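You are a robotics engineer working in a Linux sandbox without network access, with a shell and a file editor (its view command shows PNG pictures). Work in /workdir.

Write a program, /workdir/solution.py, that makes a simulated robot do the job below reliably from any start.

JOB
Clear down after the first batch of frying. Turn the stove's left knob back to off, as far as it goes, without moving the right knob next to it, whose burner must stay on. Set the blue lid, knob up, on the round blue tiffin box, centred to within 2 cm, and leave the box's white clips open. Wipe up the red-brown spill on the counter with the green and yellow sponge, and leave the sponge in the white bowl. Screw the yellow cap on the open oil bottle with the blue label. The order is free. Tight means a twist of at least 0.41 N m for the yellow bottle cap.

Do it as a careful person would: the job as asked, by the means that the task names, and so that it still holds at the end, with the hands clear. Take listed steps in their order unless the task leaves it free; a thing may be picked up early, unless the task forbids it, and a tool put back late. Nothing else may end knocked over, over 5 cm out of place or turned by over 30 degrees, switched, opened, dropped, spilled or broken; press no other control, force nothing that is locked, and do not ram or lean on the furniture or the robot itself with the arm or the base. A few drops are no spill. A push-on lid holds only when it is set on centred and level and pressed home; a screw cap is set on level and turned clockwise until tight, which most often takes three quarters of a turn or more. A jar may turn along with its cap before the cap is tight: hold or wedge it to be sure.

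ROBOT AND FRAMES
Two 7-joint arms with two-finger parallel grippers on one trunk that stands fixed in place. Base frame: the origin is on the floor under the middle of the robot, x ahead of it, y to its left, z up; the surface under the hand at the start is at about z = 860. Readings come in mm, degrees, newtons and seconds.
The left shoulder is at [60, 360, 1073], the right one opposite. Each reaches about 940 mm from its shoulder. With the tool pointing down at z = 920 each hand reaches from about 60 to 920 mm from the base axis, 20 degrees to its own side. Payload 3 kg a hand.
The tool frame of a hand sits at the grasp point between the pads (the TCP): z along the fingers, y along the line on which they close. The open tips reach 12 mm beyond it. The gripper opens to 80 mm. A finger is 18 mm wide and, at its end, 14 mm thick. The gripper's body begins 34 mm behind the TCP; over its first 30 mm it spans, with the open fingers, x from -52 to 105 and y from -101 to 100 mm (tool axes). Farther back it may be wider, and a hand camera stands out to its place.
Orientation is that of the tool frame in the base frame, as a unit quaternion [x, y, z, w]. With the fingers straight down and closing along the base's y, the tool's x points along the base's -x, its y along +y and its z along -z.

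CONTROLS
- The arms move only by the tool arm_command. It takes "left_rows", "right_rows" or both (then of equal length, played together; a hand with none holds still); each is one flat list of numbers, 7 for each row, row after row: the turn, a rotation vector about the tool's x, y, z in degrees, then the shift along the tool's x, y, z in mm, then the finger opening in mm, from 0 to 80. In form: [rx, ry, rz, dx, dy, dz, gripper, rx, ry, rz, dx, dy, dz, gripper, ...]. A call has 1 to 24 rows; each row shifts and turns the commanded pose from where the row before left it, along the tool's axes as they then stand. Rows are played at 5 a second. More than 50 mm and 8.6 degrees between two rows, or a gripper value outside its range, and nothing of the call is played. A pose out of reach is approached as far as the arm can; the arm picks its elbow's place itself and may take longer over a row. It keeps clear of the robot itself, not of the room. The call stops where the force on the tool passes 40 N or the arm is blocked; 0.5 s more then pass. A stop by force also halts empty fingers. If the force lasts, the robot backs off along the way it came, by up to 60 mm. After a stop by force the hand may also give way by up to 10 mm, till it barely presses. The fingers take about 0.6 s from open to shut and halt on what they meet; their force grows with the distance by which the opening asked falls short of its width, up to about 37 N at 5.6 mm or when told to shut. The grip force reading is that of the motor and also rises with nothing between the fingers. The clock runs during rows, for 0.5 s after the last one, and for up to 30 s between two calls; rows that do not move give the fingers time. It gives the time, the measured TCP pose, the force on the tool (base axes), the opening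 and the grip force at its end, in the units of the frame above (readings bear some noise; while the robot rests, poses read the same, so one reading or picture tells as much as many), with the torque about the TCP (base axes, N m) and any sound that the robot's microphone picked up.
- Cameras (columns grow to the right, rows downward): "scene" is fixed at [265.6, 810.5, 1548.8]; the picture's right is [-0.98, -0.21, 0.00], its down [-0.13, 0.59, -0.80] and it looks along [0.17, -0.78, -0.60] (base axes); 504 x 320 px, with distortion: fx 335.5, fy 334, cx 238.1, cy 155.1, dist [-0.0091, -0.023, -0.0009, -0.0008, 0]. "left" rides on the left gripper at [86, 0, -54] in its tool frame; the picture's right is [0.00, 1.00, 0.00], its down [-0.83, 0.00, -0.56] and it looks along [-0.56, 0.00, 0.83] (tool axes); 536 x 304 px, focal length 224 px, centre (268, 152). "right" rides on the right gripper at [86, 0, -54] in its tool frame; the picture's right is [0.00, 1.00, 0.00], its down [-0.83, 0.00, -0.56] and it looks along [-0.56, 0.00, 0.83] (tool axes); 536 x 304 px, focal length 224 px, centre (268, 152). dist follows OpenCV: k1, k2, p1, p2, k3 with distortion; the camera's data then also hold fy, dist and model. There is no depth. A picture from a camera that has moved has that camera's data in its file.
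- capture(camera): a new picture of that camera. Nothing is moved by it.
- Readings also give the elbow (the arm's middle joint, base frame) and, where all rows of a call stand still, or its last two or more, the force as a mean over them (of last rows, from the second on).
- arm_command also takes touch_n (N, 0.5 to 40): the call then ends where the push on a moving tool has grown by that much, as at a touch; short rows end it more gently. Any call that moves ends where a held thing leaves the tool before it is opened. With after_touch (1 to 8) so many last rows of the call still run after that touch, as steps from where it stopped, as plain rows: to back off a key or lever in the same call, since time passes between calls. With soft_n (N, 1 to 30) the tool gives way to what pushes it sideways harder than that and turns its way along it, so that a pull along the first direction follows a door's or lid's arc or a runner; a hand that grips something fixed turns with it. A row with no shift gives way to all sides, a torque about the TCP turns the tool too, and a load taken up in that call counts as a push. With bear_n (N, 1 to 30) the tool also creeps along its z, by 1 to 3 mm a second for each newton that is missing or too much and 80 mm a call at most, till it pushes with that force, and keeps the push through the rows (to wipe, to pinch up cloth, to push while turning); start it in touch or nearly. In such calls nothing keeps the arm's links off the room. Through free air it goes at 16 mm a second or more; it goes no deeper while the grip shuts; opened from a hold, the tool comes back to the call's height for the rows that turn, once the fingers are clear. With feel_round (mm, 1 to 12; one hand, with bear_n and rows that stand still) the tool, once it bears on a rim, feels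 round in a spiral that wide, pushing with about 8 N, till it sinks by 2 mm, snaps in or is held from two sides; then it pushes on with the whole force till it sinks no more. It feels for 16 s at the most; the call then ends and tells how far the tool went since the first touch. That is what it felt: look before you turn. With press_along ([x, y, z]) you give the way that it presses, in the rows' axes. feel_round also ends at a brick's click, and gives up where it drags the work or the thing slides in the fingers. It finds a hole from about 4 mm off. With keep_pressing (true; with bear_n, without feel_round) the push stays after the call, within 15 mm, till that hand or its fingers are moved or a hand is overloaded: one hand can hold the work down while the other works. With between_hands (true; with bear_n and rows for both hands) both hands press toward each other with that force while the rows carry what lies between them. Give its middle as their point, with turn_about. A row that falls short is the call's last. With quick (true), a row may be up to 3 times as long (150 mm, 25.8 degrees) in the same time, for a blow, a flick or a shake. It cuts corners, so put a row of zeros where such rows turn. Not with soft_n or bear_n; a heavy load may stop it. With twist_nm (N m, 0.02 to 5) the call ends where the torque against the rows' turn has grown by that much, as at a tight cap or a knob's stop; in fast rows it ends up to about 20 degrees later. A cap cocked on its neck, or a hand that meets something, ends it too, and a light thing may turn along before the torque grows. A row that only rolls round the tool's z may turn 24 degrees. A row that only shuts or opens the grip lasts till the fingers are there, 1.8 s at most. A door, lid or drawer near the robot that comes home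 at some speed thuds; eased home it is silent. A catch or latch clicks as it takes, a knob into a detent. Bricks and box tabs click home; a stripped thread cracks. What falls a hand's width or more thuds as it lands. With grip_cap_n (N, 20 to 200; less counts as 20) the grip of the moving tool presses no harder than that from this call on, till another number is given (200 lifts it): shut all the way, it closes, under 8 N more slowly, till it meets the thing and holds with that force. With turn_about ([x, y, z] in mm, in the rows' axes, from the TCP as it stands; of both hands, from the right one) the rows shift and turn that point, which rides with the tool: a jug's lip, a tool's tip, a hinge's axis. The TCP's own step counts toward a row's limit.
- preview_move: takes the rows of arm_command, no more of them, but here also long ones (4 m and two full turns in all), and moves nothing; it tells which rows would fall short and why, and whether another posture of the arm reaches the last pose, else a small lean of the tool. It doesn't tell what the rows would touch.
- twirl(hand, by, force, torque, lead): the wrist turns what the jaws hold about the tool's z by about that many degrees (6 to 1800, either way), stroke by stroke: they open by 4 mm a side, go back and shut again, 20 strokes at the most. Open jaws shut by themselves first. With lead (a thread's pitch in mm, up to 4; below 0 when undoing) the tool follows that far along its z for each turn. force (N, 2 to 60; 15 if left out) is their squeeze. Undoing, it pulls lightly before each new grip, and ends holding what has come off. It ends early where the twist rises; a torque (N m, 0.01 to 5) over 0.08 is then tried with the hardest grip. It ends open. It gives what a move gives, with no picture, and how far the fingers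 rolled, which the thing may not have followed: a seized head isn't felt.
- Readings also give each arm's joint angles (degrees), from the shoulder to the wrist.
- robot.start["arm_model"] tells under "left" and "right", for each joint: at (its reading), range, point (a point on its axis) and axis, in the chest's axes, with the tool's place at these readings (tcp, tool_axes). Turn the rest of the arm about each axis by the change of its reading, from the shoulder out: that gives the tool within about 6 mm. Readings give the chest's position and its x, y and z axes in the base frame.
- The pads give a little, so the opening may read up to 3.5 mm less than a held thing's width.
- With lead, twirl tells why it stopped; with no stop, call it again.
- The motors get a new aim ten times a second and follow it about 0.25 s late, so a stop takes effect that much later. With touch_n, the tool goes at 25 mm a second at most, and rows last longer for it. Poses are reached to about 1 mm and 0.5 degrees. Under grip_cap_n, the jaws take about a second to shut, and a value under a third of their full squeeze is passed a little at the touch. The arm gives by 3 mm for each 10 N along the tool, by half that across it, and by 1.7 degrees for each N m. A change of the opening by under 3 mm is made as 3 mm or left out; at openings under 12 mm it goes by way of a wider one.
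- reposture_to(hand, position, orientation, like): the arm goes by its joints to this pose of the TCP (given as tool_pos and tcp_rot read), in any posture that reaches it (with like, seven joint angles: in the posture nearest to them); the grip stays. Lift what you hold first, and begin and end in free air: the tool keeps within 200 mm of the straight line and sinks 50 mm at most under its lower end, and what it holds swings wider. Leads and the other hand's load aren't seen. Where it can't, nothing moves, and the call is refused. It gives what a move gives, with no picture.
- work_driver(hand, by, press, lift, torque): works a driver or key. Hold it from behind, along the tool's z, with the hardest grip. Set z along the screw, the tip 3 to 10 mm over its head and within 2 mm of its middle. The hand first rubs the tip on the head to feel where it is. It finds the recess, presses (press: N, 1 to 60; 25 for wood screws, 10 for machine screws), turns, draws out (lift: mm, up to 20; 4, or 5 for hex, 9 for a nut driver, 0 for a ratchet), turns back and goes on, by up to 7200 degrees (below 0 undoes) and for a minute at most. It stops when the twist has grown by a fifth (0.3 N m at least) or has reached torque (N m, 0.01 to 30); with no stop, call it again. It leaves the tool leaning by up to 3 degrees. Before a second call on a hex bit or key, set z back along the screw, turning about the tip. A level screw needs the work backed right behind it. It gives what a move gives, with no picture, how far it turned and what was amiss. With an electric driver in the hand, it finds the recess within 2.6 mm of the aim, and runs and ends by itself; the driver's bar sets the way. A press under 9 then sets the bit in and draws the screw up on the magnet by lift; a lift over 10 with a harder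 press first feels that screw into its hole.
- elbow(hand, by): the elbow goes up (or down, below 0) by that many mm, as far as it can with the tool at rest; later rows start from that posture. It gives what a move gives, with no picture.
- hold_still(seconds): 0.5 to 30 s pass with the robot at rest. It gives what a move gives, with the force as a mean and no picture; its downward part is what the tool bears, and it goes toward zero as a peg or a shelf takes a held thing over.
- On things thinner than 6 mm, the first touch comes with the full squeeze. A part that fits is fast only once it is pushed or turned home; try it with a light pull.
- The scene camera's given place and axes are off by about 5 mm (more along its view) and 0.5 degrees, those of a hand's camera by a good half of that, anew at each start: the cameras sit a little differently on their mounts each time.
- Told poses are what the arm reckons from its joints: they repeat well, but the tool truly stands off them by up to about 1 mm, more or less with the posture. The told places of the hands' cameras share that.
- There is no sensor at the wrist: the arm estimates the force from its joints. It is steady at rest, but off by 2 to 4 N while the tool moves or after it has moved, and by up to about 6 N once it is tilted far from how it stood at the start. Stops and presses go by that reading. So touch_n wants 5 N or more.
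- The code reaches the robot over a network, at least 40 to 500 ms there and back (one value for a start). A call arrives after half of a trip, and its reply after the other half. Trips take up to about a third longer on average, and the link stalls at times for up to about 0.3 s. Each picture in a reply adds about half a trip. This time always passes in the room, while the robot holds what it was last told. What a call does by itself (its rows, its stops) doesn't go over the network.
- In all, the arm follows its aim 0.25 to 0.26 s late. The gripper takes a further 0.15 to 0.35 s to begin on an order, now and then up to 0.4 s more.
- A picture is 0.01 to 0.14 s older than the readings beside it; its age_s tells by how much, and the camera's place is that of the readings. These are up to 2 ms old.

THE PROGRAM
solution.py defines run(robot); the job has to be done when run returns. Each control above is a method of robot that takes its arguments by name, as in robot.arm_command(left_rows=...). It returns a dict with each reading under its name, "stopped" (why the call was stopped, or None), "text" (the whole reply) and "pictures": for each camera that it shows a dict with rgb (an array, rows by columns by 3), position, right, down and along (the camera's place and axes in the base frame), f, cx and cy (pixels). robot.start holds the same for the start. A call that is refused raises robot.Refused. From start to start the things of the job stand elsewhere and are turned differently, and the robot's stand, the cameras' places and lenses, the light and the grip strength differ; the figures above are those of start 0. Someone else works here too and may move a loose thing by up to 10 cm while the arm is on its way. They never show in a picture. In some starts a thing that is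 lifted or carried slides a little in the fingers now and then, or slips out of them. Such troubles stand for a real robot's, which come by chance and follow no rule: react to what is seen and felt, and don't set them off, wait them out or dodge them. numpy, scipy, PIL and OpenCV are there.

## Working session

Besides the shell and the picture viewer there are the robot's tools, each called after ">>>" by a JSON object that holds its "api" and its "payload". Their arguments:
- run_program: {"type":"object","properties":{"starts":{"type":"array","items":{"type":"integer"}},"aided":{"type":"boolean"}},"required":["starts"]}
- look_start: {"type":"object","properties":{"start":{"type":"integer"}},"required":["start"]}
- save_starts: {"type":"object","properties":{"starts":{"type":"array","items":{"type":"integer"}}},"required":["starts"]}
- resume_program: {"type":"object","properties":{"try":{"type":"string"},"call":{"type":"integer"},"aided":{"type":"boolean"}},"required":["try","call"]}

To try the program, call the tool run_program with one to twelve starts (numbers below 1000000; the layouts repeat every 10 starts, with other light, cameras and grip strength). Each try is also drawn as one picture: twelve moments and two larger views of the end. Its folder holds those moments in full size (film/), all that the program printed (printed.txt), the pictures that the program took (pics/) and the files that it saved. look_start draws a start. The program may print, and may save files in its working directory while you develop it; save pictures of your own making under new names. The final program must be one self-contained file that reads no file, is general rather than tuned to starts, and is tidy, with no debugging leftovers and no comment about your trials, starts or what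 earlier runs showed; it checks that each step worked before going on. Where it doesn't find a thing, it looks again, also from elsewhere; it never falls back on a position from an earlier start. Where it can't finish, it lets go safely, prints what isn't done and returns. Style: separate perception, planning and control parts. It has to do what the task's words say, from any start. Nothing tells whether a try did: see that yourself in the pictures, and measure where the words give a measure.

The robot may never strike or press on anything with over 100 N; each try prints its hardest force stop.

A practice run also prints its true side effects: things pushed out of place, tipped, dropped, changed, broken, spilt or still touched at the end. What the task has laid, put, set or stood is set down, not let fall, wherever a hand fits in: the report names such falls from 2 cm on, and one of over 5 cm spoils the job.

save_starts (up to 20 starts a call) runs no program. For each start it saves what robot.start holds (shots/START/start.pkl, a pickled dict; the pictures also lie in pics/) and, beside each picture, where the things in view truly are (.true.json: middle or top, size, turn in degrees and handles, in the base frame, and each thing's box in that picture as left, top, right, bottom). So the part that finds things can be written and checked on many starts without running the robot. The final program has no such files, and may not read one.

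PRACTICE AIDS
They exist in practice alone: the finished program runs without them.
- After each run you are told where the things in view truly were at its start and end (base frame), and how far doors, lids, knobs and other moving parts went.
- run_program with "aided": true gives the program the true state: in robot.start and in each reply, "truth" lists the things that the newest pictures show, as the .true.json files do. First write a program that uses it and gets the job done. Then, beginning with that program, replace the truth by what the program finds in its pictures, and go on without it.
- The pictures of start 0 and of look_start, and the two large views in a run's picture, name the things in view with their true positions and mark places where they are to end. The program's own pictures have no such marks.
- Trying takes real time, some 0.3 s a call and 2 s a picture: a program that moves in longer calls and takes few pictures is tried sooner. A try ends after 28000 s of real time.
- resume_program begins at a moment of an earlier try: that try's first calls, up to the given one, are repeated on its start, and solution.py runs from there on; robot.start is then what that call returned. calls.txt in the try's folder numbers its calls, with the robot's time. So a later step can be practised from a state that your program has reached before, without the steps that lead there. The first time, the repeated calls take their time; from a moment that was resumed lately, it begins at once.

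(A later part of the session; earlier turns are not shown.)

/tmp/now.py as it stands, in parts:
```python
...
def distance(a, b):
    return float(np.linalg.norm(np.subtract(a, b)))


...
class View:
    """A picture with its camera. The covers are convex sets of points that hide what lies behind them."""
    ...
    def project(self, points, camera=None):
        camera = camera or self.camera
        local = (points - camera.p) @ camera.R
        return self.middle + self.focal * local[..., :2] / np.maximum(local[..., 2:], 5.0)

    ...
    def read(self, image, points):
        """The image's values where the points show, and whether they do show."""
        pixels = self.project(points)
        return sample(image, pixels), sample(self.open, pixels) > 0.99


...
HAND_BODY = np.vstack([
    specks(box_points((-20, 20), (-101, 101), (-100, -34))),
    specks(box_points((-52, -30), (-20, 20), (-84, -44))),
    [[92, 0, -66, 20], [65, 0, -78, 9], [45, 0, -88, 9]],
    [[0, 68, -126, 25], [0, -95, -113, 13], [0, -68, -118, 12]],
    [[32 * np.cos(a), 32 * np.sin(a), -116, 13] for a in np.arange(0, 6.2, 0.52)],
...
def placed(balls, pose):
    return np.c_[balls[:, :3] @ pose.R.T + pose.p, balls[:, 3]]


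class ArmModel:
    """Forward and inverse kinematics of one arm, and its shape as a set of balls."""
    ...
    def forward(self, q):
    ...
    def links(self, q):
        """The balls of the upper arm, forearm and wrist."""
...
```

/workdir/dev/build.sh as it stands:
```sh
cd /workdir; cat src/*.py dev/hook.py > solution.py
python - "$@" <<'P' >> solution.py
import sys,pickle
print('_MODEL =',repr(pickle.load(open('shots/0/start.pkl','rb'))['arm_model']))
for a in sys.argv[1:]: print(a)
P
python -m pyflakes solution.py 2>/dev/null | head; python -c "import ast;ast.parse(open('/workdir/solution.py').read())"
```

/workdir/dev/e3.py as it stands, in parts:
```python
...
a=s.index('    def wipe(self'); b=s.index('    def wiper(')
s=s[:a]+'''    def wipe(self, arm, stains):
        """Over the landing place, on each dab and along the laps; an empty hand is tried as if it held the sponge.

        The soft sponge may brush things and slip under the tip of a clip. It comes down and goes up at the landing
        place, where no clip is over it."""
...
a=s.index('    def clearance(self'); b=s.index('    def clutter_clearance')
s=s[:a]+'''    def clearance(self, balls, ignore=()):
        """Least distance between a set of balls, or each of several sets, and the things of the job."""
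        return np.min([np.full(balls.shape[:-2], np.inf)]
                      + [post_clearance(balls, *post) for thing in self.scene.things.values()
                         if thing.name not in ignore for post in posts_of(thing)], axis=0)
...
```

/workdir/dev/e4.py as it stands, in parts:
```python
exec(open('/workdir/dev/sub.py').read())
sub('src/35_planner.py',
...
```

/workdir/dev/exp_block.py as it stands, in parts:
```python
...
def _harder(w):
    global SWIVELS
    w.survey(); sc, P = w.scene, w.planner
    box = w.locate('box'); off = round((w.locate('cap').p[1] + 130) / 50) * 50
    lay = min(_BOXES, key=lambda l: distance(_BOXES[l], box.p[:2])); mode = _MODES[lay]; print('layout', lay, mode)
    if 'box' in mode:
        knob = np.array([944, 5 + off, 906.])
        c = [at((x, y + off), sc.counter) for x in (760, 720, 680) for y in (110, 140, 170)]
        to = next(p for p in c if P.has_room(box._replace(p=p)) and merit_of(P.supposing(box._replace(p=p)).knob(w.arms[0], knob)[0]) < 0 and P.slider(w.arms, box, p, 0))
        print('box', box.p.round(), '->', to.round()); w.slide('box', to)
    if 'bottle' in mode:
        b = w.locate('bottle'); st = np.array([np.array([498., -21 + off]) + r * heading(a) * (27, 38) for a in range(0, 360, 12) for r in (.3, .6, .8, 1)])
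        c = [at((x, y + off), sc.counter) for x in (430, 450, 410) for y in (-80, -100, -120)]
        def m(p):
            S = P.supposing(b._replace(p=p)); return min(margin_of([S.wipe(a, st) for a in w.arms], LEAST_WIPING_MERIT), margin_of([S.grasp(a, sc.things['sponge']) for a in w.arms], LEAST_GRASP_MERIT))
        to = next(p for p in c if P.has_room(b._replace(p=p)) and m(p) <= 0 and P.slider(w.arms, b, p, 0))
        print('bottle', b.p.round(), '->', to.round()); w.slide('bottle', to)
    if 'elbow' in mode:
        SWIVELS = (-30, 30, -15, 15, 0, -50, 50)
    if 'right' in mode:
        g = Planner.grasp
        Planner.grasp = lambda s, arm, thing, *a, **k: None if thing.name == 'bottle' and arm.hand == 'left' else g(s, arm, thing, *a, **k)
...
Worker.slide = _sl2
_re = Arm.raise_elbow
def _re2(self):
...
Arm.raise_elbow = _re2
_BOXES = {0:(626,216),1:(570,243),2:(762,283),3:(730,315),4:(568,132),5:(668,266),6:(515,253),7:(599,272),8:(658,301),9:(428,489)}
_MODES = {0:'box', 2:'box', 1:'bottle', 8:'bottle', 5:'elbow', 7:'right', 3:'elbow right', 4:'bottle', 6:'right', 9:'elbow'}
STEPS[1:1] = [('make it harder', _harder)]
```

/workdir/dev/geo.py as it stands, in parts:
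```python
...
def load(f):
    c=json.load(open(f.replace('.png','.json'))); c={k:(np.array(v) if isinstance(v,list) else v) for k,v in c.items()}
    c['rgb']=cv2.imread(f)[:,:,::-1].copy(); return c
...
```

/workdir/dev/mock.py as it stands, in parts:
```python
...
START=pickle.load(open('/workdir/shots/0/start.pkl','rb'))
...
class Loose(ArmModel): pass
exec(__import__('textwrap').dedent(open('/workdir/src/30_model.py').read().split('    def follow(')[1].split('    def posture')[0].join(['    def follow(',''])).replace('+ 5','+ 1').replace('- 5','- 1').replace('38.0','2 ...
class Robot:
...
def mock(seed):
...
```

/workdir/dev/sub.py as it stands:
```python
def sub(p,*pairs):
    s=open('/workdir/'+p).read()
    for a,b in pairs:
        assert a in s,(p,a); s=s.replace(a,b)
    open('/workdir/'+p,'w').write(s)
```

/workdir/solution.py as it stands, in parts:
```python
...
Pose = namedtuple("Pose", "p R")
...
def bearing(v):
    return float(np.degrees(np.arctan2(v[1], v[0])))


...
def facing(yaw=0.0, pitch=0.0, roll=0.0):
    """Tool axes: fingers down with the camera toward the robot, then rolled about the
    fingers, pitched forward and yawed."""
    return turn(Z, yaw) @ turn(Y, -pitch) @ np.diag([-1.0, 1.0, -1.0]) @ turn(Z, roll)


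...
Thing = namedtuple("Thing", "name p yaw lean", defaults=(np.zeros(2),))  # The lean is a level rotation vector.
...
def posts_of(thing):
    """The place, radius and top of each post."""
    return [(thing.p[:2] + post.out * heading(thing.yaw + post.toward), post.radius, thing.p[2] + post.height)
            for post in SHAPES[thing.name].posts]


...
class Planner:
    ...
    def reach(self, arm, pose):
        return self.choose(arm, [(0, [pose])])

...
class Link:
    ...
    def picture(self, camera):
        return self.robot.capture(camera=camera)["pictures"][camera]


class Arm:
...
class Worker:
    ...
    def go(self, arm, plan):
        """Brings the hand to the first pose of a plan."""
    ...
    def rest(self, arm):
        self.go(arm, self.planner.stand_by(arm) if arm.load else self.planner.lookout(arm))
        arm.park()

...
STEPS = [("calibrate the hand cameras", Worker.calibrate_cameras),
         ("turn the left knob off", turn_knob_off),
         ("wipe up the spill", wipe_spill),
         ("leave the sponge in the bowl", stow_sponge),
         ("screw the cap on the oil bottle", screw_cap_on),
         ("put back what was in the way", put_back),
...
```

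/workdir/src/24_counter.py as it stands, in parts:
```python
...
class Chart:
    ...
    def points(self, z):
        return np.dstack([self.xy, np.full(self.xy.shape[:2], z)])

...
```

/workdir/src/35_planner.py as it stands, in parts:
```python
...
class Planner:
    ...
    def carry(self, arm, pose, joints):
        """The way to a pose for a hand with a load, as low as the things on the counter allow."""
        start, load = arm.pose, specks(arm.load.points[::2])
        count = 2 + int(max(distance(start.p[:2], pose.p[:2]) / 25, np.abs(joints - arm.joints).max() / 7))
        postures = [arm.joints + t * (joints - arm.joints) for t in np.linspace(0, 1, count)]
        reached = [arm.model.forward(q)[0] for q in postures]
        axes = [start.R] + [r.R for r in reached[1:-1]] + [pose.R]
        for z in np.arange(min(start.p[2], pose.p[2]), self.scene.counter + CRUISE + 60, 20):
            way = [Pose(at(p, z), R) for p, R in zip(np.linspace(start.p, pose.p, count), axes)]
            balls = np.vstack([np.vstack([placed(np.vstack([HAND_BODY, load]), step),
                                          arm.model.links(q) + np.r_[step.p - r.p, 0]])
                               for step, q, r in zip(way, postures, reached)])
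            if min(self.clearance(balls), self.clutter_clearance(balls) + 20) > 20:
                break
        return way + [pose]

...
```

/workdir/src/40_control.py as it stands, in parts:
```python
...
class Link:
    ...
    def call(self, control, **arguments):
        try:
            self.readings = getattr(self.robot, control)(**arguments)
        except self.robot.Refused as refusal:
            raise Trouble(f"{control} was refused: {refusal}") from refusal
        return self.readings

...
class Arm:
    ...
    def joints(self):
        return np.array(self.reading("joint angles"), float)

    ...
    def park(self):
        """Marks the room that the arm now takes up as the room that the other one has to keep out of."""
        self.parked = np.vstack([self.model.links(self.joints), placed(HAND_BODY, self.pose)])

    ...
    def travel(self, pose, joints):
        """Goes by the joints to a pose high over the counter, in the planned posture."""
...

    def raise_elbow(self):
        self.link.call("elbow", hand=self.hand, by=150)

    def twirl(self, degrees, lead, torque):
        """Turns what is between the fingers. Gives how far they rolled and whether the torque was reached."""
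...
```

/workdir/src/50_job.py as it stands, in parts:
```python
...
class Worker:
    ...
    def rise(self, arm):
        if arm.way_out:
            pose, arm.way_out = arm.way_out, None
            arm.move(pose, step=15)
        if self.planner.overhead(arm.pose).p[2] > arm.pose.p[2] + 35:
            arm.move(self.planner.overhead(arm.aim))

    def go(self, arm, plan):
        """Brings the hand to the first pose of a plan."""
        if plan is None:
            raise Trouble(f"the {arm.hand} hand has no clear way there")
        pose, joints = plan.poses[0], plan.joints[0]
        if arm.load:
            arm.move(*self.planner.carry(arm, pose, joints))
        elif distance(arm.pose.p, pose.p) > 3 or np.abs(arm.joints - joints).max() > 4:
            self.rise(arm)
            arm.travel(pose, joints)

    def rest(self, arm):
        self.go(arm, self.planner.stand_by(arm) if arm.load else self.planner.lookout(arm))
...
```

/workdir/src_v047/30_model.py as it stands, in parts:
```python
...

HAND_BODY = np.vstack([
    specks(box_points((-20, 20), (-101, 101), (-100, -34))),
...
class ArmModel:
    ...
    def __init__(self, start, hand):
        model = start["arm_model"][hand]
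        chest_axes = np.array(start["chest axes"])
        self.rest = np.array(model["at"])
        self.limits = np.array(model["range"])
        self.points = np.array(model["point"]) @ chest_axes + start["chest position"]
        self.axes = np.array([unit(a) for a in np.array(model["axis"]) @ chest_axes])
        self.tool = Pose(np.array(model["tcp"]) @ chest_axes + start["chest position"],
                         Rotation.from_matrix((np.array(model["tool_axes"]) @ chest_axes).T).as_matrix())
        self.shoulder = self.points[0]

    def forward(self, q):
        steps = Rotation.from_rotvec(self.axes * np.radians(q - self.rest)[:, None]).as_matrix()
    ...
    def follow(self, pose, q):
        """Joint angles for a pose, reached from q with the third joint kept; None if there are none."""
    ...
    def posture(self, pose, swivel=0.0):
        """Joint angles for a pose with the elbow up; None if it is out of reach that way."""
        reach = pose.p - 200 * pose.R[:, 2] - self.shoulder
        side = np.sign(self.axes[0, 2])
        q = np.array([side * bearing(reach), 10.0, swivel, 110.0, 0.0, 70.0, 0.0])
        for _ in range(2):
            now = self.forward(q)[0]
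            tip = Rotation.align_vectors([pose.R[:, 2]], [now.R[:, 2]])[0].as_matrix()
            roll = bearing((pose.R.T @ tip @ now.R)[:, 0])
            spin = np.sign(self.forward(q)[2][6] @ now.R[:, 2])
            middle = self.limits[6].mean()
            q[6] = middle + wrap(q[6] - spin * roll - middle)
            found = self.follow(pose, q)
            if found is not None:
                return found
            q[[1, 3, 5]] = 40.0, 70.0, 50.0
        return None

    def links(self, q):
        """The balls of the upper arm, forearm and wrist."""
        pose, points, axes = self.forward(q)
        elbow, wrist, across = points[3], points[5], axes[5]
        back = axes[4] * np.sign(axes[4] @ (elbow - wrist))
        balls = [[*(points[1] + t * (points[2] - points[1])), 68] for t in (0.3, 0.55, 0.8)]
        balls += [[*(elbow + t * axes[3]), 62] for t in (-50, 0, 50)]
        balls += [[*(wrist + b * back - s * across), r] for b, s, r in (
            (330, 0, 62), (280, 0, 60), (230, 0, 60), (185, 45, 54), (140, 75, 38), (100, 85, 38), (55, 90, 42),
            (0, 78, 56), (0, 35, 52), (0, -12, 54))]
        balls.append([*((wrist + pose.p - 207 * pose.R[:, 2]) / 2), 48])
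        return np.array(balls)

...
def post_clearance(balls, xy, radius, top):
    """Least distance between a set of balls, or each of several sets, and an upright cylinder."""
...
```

View /workdir/dev/a.png

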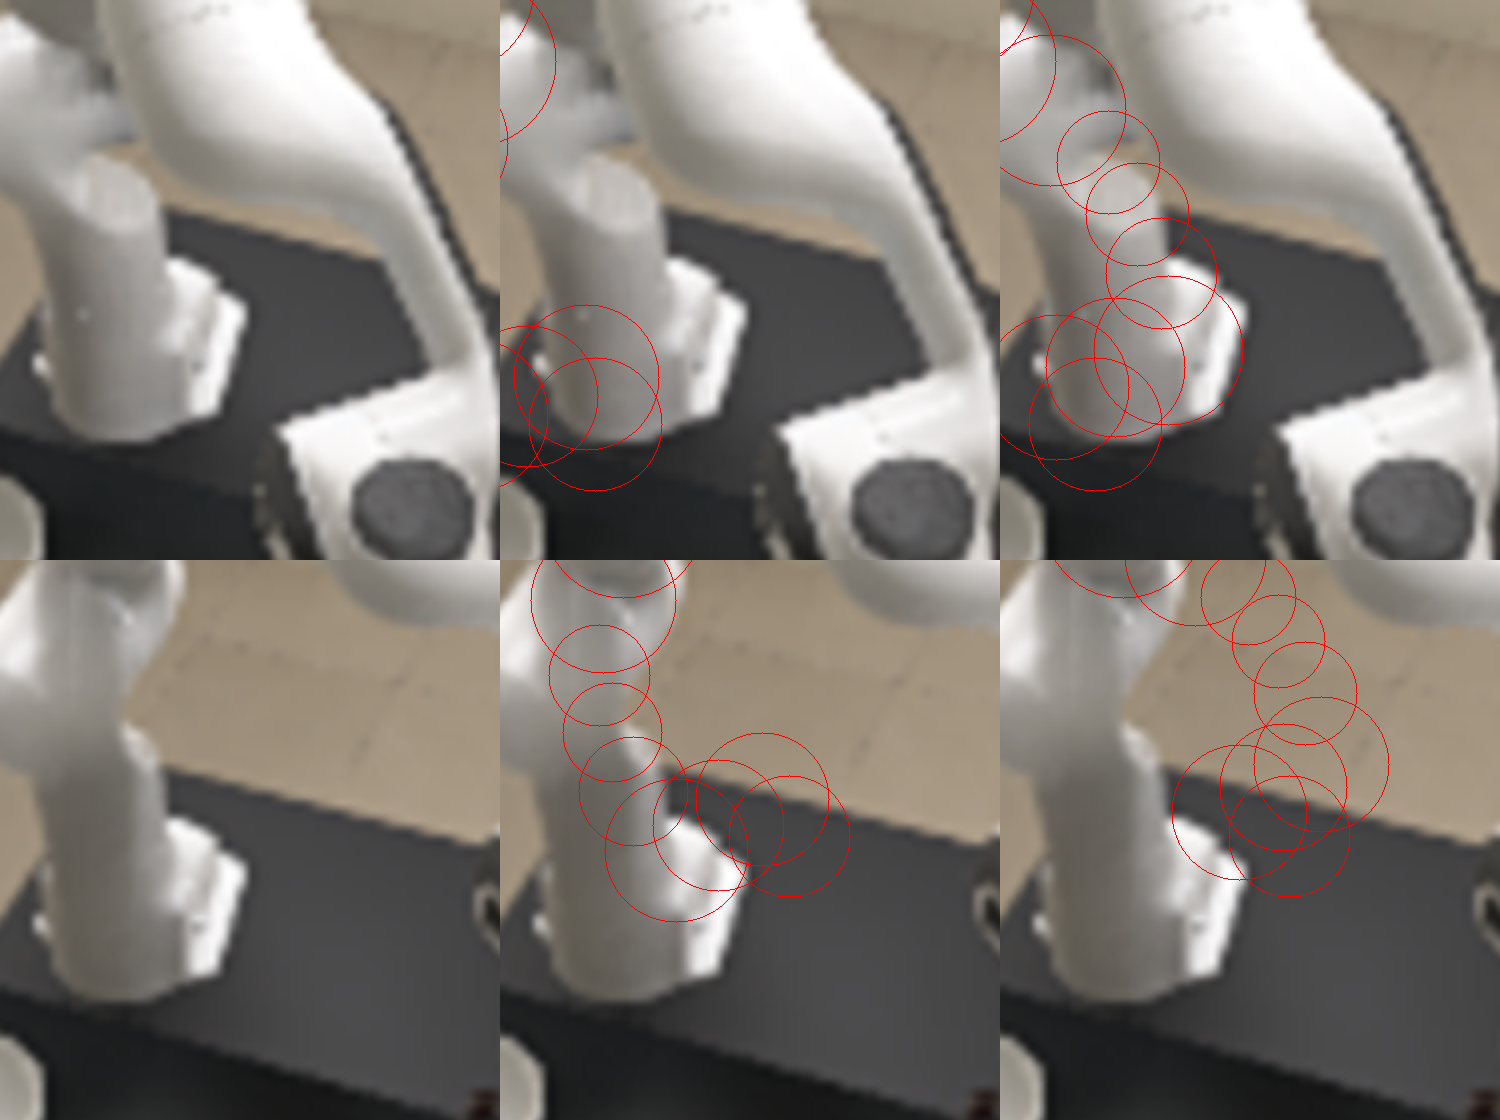

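```bash
cd /workdir && grep -n " t1[12][0-9] " runs/049_start308/log.txt | cut -c1-150 | sed -n 1,12p; cat > dev/m9.py <<'E'
import sys,json; __name__='x'; exec(open('/workdir/dev/mock.py').read())
cam=json.load(open('runs/049_start308/pics/000_scene.json')); H,Wd=cv2.imread('runs/049_start308/pics/000_scene.png').shape[:2]; s=400/H; print(H,Wd,cam)
cam=dict(cam,f=cam['fy']*s,fy=cam['fy']*s,cx=320,cy=200)
out=[]
for f,h,q in (('07_323s','right',[46,21,-2,111,1,47,-76]),('06_256s','right',[89,17,-24,120,10,44,87])):
  im=cv2.imread(f'runs/049_start308/film/{f}.png'); row=[]
  for flip in (1,-1):
    M=ArmModel(START,h); q=np.array(q,float); pose,points,axes=M.forward(q); L=M.links(q)
    if flip==-1: L[6:,:3]-=2*np.outer((L[6:,:3]-points[5])@axes[5],axes[5])
    V=View(dict(cam,rgb=im,dist=None),np.zeros(6)); k=2.5
    big=cv2.resize(im,None,fx=k,fy=k,interpolation=cv2.INTER_CUBIC)
    for b in L[6:]:
        p=V.project(b[:3]); r=b[3]*V.focal[0]/((b[:3]-V.camera.p)@V.camera.R[:,2]); cv2.circle(big,tuple(((p+.5)*k).astype(int).tolist()),int(r*k),(0,0,255),1)
    row.append(big[:520,500:1150])
  out.append(np.hstack(row))
cv2.imwrite('dev/a.png',np.vstack(out))
E
python dev/m9.py
```

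```text
119:59 t111 repos l n0  [690.2, 199.4, 1125.8] gap 79.8 0.1 F [0.0, 0.0, 1.0] q [11, 4, 3, 112, -11, 39, 22] 
122:61 t112 repos l n0  [689.6, 39.5, 1126.2] gap 79.8 0.0 F [-0.0, 0.0, -0.0] q [28, 15, 0, 97, -16, 46, 38] 
127:63 t116 repos l n0  [811.3, 131.3, 1105.9] gap 79.8 0.0 F [0.0, -1.0, 1.0] q [29, 26, -14, 93, -16, 22, 32] 
128:64 t118 arm_c l n1 {'grip_cap_n': 200.0} [810.8, 130.3, 1106.3] gap 54.8 0.0 F [0.0, -1.0, 1.0] q [29, 26, -14, 93, -16, 22, 32] 
129:65 t120 arm_c l n6  [811.1, 130.2, 969.4] gap 54.8 0.0 F [1.0, -1.0, 1.0] q [32, 37, -19, 97, -19, 7, 40] 
133:67 t124 arm_c l n9  [892.7, 140.0, 908.8] gap 54.8 0.1 F [0.0, -1.0, 1.0] q [22, 56, -11, 71, -15, 12, 33] 
134:68 t125 arm_c l n1  [893.7, 140.8, 907.8] gap 54.8 0.1 F [-0.0, -0.0, 1.0] q [22, 56, -11, 71, -15, 12, 33] 
320 504 {'position': [1022.0, 243.4, 1840.6], 'right': [-0.3389, 0.9408, 0.0], 'down': [0.8053, 0.2901, -0.5171], 'along': [-0.4865, -0.1752, -0.8559], 'f': 314.6, 'cx': 238.1, 'cy': 155.1, 'fy': 313.1, 'dist': [-0.0091, -0.023, -0.0009, -0.0008, 0], 'model': 'radial', 'age_s': 0.064}
```

View /workdir/dev/a.png

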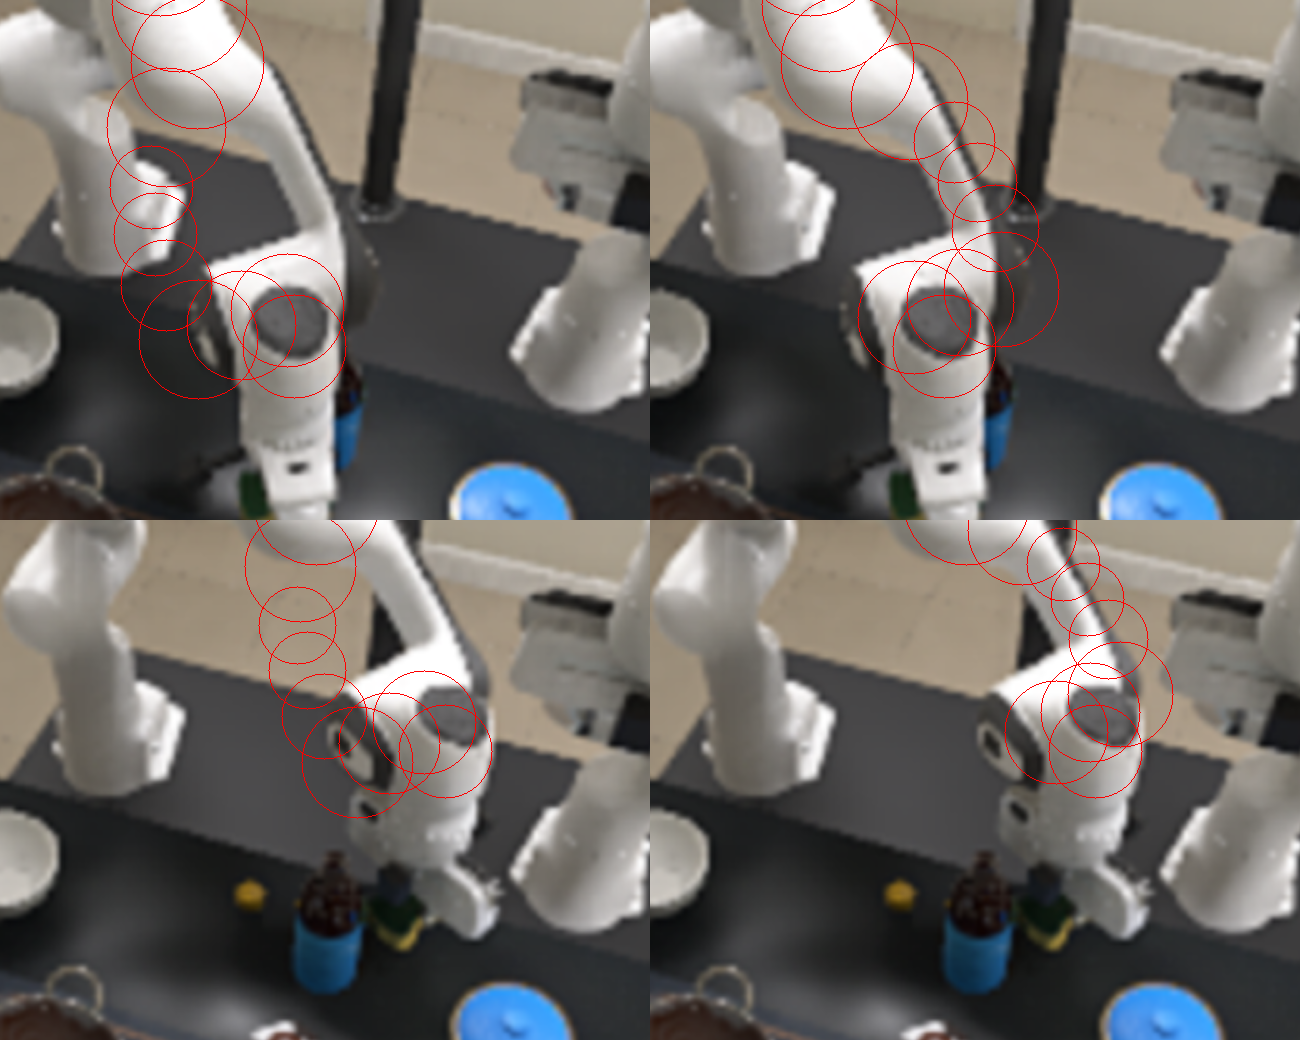

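```bash
cd /workdir && python - <<'E'
exec(open('/workdir/dev/sub.py').read())
sub('src/30_model.py',
("        self.shoulder = self.points[0]\n","        self.shoulder = self.points[0]\n        self.side = np.sign(self.shoulder[1])  # The arms are mirror images; the left one's side is 1.\n"),
("        elbow, wrist, across = points[3], points[5], axes[5]\n","        elbow, wrist, outward = points[3], points[5], self.side * axes[5]\n"),
("b * back - s * across","b * back - s * outward"),
("""        side = np.sign(self.axes[0, 2])
        q = np.array([side * bearing(reach),""","""        q = np.array([-self.side * bearing(reach),"""))
E
grep -n "shoulder\[1\]" src/*.py; cat > dev/exp_pose.py <<'E'
def _poses(w):
    import pickle
    out = []
    for arm in w.arms:
        w.rest(arm.other)
        s = arm.model.side
        for yaw, pitch in ((0, 0), (s * 70, 0), (-s * 70, 0), (0, 40)):
            w.go(arm, w.planner.reach(arm, Pose(np.array([560., s * 40, 1130.]), facing(yaw, pitch))))
            out.append((arm.hand, arm.joints, tuple(arm.pose), arm.link.picture('scene')))
        w.rest(arm)
    pickle.dump(out, open('poses.pkl', 'wb'))
STEPS[:] = [('poses', _poses)]
E
bash dev/build.sh; cat dev/exp_pose.py >> solution.py
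```

```text
src/30_model.py:47:        self.side = np.sign(self.shoulder[1])  # The arms are mirror images; the left one's side is 1.
src/35_planner.py:189:        side = np.sign(arm.model.shoulder[1])
src/35_planner.py:228:        place = np.array([400.0, 330.0 * np.sign(arm.model.shoulder[1]), self.scene.counter + CRUISE + 40])
src/35_planner.py:244:        grip, inward = GRIPS[thing.name], -90 * np.sign(arm.model.shoulder[1])
```

>>> {"api": "run_program", "payload": {"starts": [308], "aided": true}}

```text
start 308: the program ran to its end; ended at 33 s after 21 calls; force stops 0; side effects: sponge was laid on the spill, not wiped over it; picture: runs/050_start308/film.png
truly, at the start (base frame, mm): left stove knob middle [934.0, 105.0, 906.0], turned to 90.0 degrees (shut 0.0, open 170.0); tiffin lid middle [401.0, 318.0, 879.0], turned 81.0 degrees; blue tiffin box middle [658.0, 301.0, 903.0], turned -18.0 degrees; sponge middle [306.0, 165.0, 876.0]; mixing bowl top [416.0, -320.0, 868.0], turned 95.0 degrees; blue oil bottle middle [400.0, -71.0, 961.0], turned -170.0 degrees; right stove knob middle [934.0, 15.0, 906.0], turned to 90.0 degrees (shut 0.0, open 170.0); front tiffin clip middle [584.0, 234.0, 906.0], turned to 100.0 degrees (shut 0.0, open 100.0); back tiffin clip middle [624.0, 395.0, 906.0], turned to 100.0 degrees (shut 0.0, open 100.0); kadai pan middle [674.0, -140.0, 908.0], turned -90.0 degrees; cereal bowl middle [416.0, -320.0, 894.0], turned 95.0 degrees; yellow bottle cap middle [320.0, -30.0, 868.0], turned -90.0 degrees; side tiffin clip middle [755.0, 277.0, 906.0], turned to 100.0 degrees (shut 0.0, open 100.0)
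truly, at the end (base frame, mm): left stove knob middle [934.0, 105.0, 906.0], turned to 90.0 degrees (shut 0.0, open 170.0); tiffin lid middle [401.0, 318.0, 879.0], turned 81.0 degrees; blue tiffin box middle [658.0, 301.0, 903.0], turned -18.0 degrees; sponge middle [306.0, 165.0, 876.0]; mixing bowl top [416.0, -320.0, 868.0], turned 95.0 degrees; blue oil bottle middle [400.0, -71.0, 961.0], turned -170.0 degrees; right stove knob middle [934.0, 15.0, 906.0], turned to 90.0 degrees (shut 0.0, open 170.0); cereal bowl middle [416.0, -320.0, 894.0], turned 95.0 degrees; front tiffin clip middle [584.0, 234.0, 906.0], turned to 100.0 degrees (shut 0.0, open 100.0)
truly, parts that move: left stove knob turns from 0 (shut) to 170 (open) degrees: 90 at the start, 90 to 90 on the way, 90 at the end; right stove knob turns from 0 (shut) to 170 (open) degrees: 90 at the start, 90 to 90 on the way, 90 at the end; front tiffin clip turns from 0 (shut) to 100 (open) degrees: 100 at the start, 100 to 100 on the way, 100 at the end; back tiffin clip turns from 0 (shut) to 100 (open) degrees: 100 at the start, 100 to 100 on the way, 100 at the end; side tiffin clip turns from 0 (shut) to 100 (open) degrees: 100 at the start, 100 to 100 on the way, 100 at the end
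Done: poses.
calls 21 cpu 0
```

```bash
cd /workdir && cat > dev/m10.py <<'E'
import sys,json; __name__='x'; exec(open('/workdir/dev/mock.py').read())
D=pickle.load(open('runs/050_start308/poses.pkl','rb')); out=[]
for h,q,pose,pic in D:
    M=ArmModel(START,h); pose=Pose(*pose); L=M.links(q); V=View(pic,np.zeros(6)); k=3
    big=cv2.resize(V.rgb[...,::-1],None,fx=k,fy=k,interpolation=cv2.INTER_CUBIC)
    HB=M.hand if hasattr(M,'hand') else HAND_BODY
    H=placed(HB,pose)
    for B,col in ((L[6:],(0,0,255)),(H[H[:,3]>0],(0,200,0))):
      for b in B:
        if 12.5<b[3]<13.5 and col[1] and distance(b[:3],pose.p-116*pose.R[:,2])<33: continue
        p=V.project(b[:3]); r=b[3]*V.focal[0]/((b[:3]-V.camera.p)@V.camera.R[:,2]); cv2.circle(big,tuple(((p+.5)*k).astype(int).tolist()),int(r*k),col,1)
    c=(V.project(pose.p-150*pose.R[:,2])*k).astype(int); big=np.pad(big,((400,400),(400,400),(0,0)))
    out.append(big[c[1]+400-250:c[1]+400+200,c[0]+400-210:c[0]+400+210])
cv2.imwrite('dev/a.png',np.vstack([np.hstack(out[:4]),np.hstack(out[4:])]))
E
python dev/m10.py
```

```text
(no output)
```

View /workdir/dev/a.png

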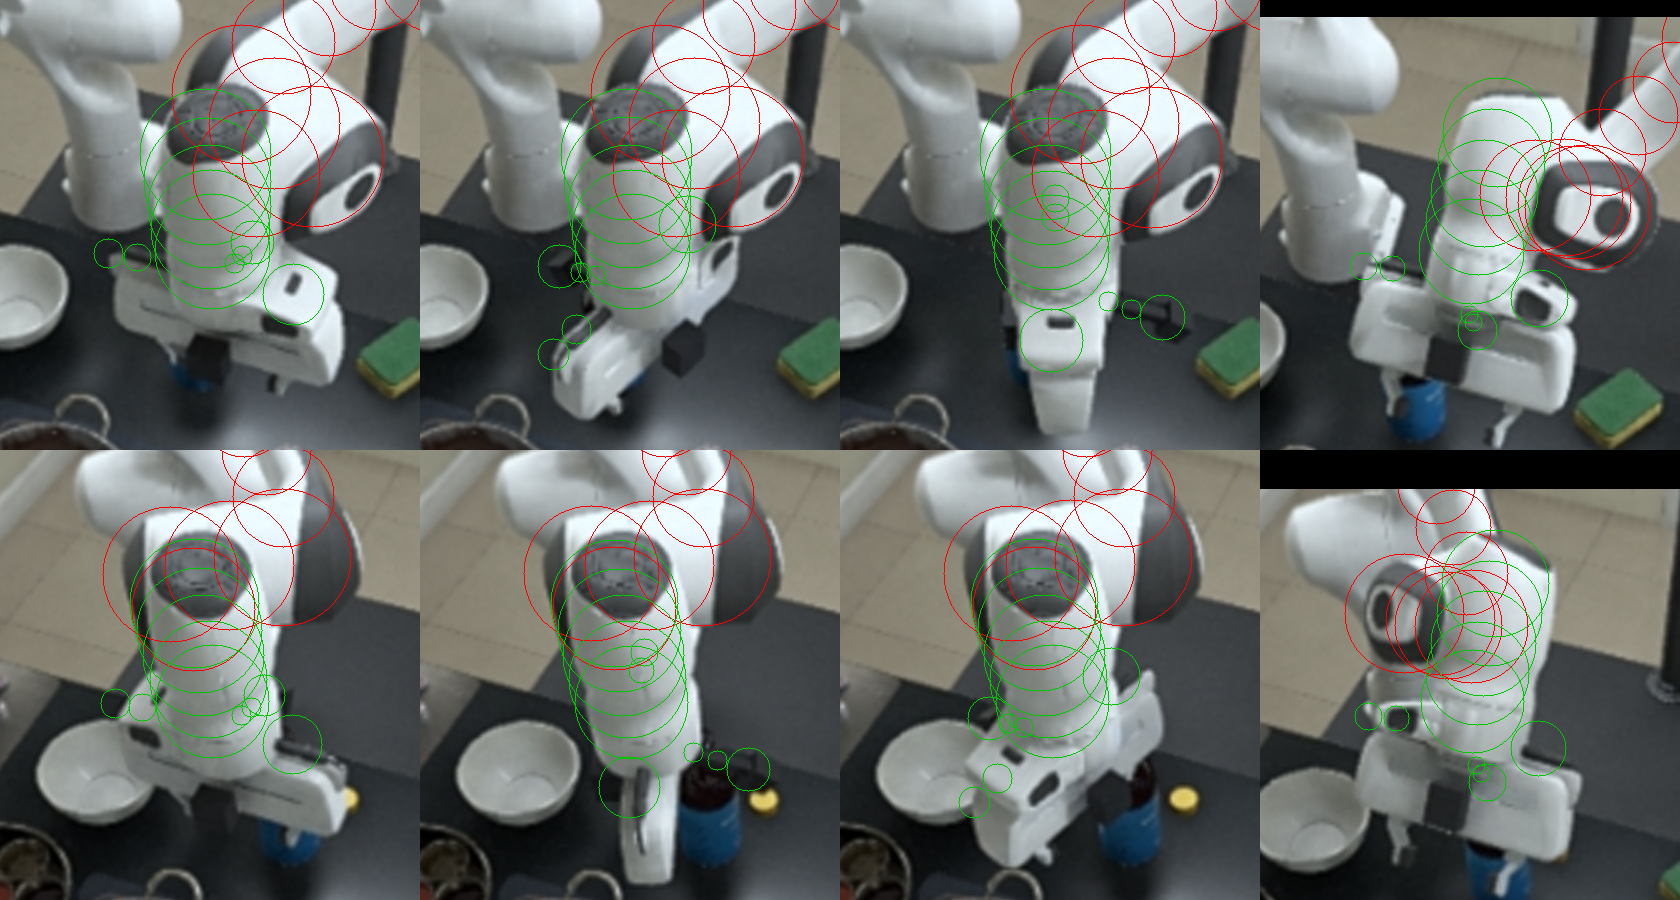

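```bash
cd /workdir && grep -n "HAND_BODY" src/*.py dev/hook.py dev/mock.py | cut -c1-170; python - <<'E'
exec(open('/workdir/dev/sub.py').read())
import re
for f in ('src/35_planner.py',):
    s=open(f).read().replace('HAND_BODY','arm.model.hand').replace('np.sign(arm.model.shoulder[1])','arm.model.side'); open(f,'w').write(s)
sub('src/35_planner.py',
("""        side = arm.model.side
        return self.reach(arm, Pose(np.array([x, side * outward, self.scene.counter + height]), facing(yaw, -12)))
""","""        place = np.array([x, arm.model.side * outward, self.scene.counter + height])
        return self.reach(arm, Pose(place, facing(yaw, -12)))
"""))
sub('src/40_control.py',("placed(HAND_BODY, self.pose)","placed(self.model.hand, self.pose)"),
('''    def raise_elbow(self):
        self.link.call("elbow", hand=self.hand, by=150)

''',''))
sub('src/30_model.py',("HAND_BODY = ","LEFT_HAND = "),
("the left one's side is 1.\n","the left one's side is 1.\n        self.hand = LEFT_HAND * (1, self.side, 1, 1)\n"))
sub('src/50_job.py',
('''            self.rise(arm)
            arm.raise_elbow()
''','''            self.rise(arm)
            if elbow_up := self.planner.reach(arm, arm.aim):
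                arm.travel(arm.aim, elbow_up.joints[0])
'''))
sub('dev/hook.py',("np.vstack([HAND_BODY,","np.vstack([self.model.hand,"))
sub('dev/mock.py',("np.vstack([HAND_BODY,","np.vstack([s.M[h].hand,"))
E
cat > dev/m8.py <<'E'
import sys; __name__='x'; exec(open('/workdir/dev/mock.py').read())
M=ArmModel(START,'right')
for q,p in (([46,24,-1,111,1,43,-76],[502.4,78.8,905.5]),([74,27,-33,112,21,45,103],[511,56.3,903.6]),([43,23,1,111,0,44,105],[499.2,76.2,905]),([38,24,7,111,-4,43,-71],[501.1,79.2,903.2]),([56,24,-12,111,7,43,100],[502.1,79.2,905.1])):
    q=np.array(q,float); q=M.follow(Pose(np.array(p),M.forward(q)[0].R),q); L=M.links(q)
    c=[min(float(post_clearance(b[None],*p)) for p in posts_of(Thing('bottle',np.array([388,89,860.]),0))) for b in L]; print(np.argmin(c),round(min(c)),L[np.argmin(c)].round())
E
python dev/m8.py; cat src/*.py > solution.py; python dev/lint.py
```

```text
src/30_model.py:10:HAND_BODY = np.vstack([
src/35_planner.py:156:            hands, tips = (np.vstack([placed(balls, pose) for pose in poses]) for balls in (HAND_BODY, fingers))
src/35_planner.py:219:            balls = np.vstack([np.vstack([placed(np.vstack([HAND_BODY, load]), step),
src/35_planner.py:257:                penalty -= min(0, *(self.clutter_clearance(placed(HAND_BODY, pose)) for pose in poses))
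src/35_planner.py:324:            body = placed(HAND_BODY, pose)
src/35_planner.py:354:        middle, hand = at(stains.mean(0), self.scene.counter), np.vstack([HAND_BODY, finger_balls(40)])
src/40_control.py:56:        self.parked = np.vstack([self.model.links(self.joints), placed(HAND_BODY, self.pose)])
dev/hook.py:67:    c = min(P.clearance(np.vstack([placed(np.vstack([HAND_BODY, finger_balls(80)]), self.model.forward(q)[0]), self.model.links(q)])) for q in np.linspace(
dev/mock.py:54:        p=s.M[h].forward(q)[0]; balls=np.vstack([placed(np.vstack([HAND_BODY,finger_balls(s.r[f'{h}_finger_gap'])]),p),s.M[h].links(q)])
13 -13 [ 380.   68. 1110.   56.]
13 -14 [ 393.   77. 1109.   56.]
13 -12 [ 378.   64. 1109.   56.]
13 -14 [ 379.   61. 1107.   56.]
13 -15 [ 377.   75. 1108.   56.]
attrs never read set()
```

```bash
cd /workdir && export OMP_NUM_THREADS=1; (V=1 python dev/mock.py -10 0 > dev/o1.txt 2>&1; V=1 python dev/mock.py 1000 1030 >> dev/o1.txt 2>&1 ) & (V=1 python dev/mock.py - 85 54 > dev/o2.txt 2>&1;  V=1 python dev/mock.py 100 130 >> dev/o2.txt 2>&1) ; wait; cat dev/o1.txt dev/o2.txt | grep -c " ok ";  head -10 dev/o1.txt | sed 's/cal \[., .\] //; s/fetch>pick>//; s/short 0 left 0//' | cut -c1-230; cat dev/o1.txt dev/o2.txt | grep -v "^[-0-9]* ok.* worst ([1-9].*short 0 left 0 " | cut -c1-330
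```

```text
Still running in the background as job /tmp/bash_jobs.1000/0bd8a61f908f (pid 12156).
```

```bash
cat /tmp/bash_jobs.1000/0bd8a61f908f/stdout
```

```text
71
-10 ok worst (7, 'bottle', 'right', 'pick>take_hold>grip>stay') cc {}  l:sponge r:sponge l:lid 47s
-9 ok worst (26, 'bowl', 'right', 'pick') cc {}  l:sponge r:sponge l:lid 28s
-8 ok worst (6, 'bottle', 'right', 'pick>take_hold>grip>stay') cc {'leave:r': -15}  l:sponge l:sponge r:sponge l:lid 39s
-7 ok worst (21, 'bottle', 'left', 'pick>take_hold>grip>stay') cc {}  r:sponge l:cap l:lid 30s
-6 ok worst (6, 'box', 'right', 'rub2>rub>touch') cc {'screw:l': 0}  r:sponge l:lid 29s
-5 ok worst (26, 'bottle', 'left', 'pick>take_hold>touch') cc {}  r:sponge l:cap [cap up sw-15] l:lid 53s
-4 ok worst (5, 'box', 'right', 'rub2>rub>press') cc {'wipe:r': 9}  r:sponge l:lid 29s
-3 ok worst (22, 'box', 'left', '<lambda>') cc {'leave:r': 6}  r:sponge [lid any sw-15] l:lid 24s
-2 ok worst (9, 'box', 'left', '<lambda>') cc {}  l:sponge r:sponge l:lid 31s
-1 ok worst (12, 'lid', 'right', 'pick>take_hold>touch') cc {'leave:r': 5}  r:sponge l:cap l:lid 44s
54 FAIL cal [8, 7] worst (23, 'sponge', 'right', 'fetch>pick>pick>take_hold>grip>stay') cc {'set:l': -2} short 0 left 120 l:lid 95s 
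      ['wipe: the right hand has no clear grasp on the sponge', 'wipe: the right hand has no clear grasp on the sponge', 'FAILED wipe', 'leave: the right hand has no clear grasp on the sponge', 'leave: the right hand has no clear grasp on the sponge', 'FAILED leave'] 
      0 {'cap': [320.0, -130.0, 0], 'bottle': [399.0, -265.0, 0], 'sponge': [352.0, -64.0, 164], 'bowl': [400.0, -460.0, 0], 'lid': [467.0, 335.0, 0], 'box': [460.0, 108.0, 104]}
```

```bash
cd /workdir && python - <<'E'
exec(open('/workdir/dev/sub.py').read())
s=open('dev/exp_block.py').read()
a=s.index('_re = Arm.raise_elbow'); b=s.index('_BOXES = {')
s=s[:a]+'''_pk = Worker.pick
def _pk2(self, arm, name, upright):
    _pk(self, arm, name, upright); print('  picked', arm.hand, name, upright, arm.joints.round(), arm.pose.p.round())
Worker.pick = _pk2
'''+s[b:]
s=s.replace("9:'elbow'","9:'bottle'").replace("for x in (430, 450, 410) for y in (-80, -100, -120)","for x in (430, 450, 410, 470) for y in (-80, -100, -120)")
open('dev/exp_block.py','w').write(s)
E
bash dev/build.sh; cat dev/exp_block.py >> solution.py
```

```text
(no output)
```

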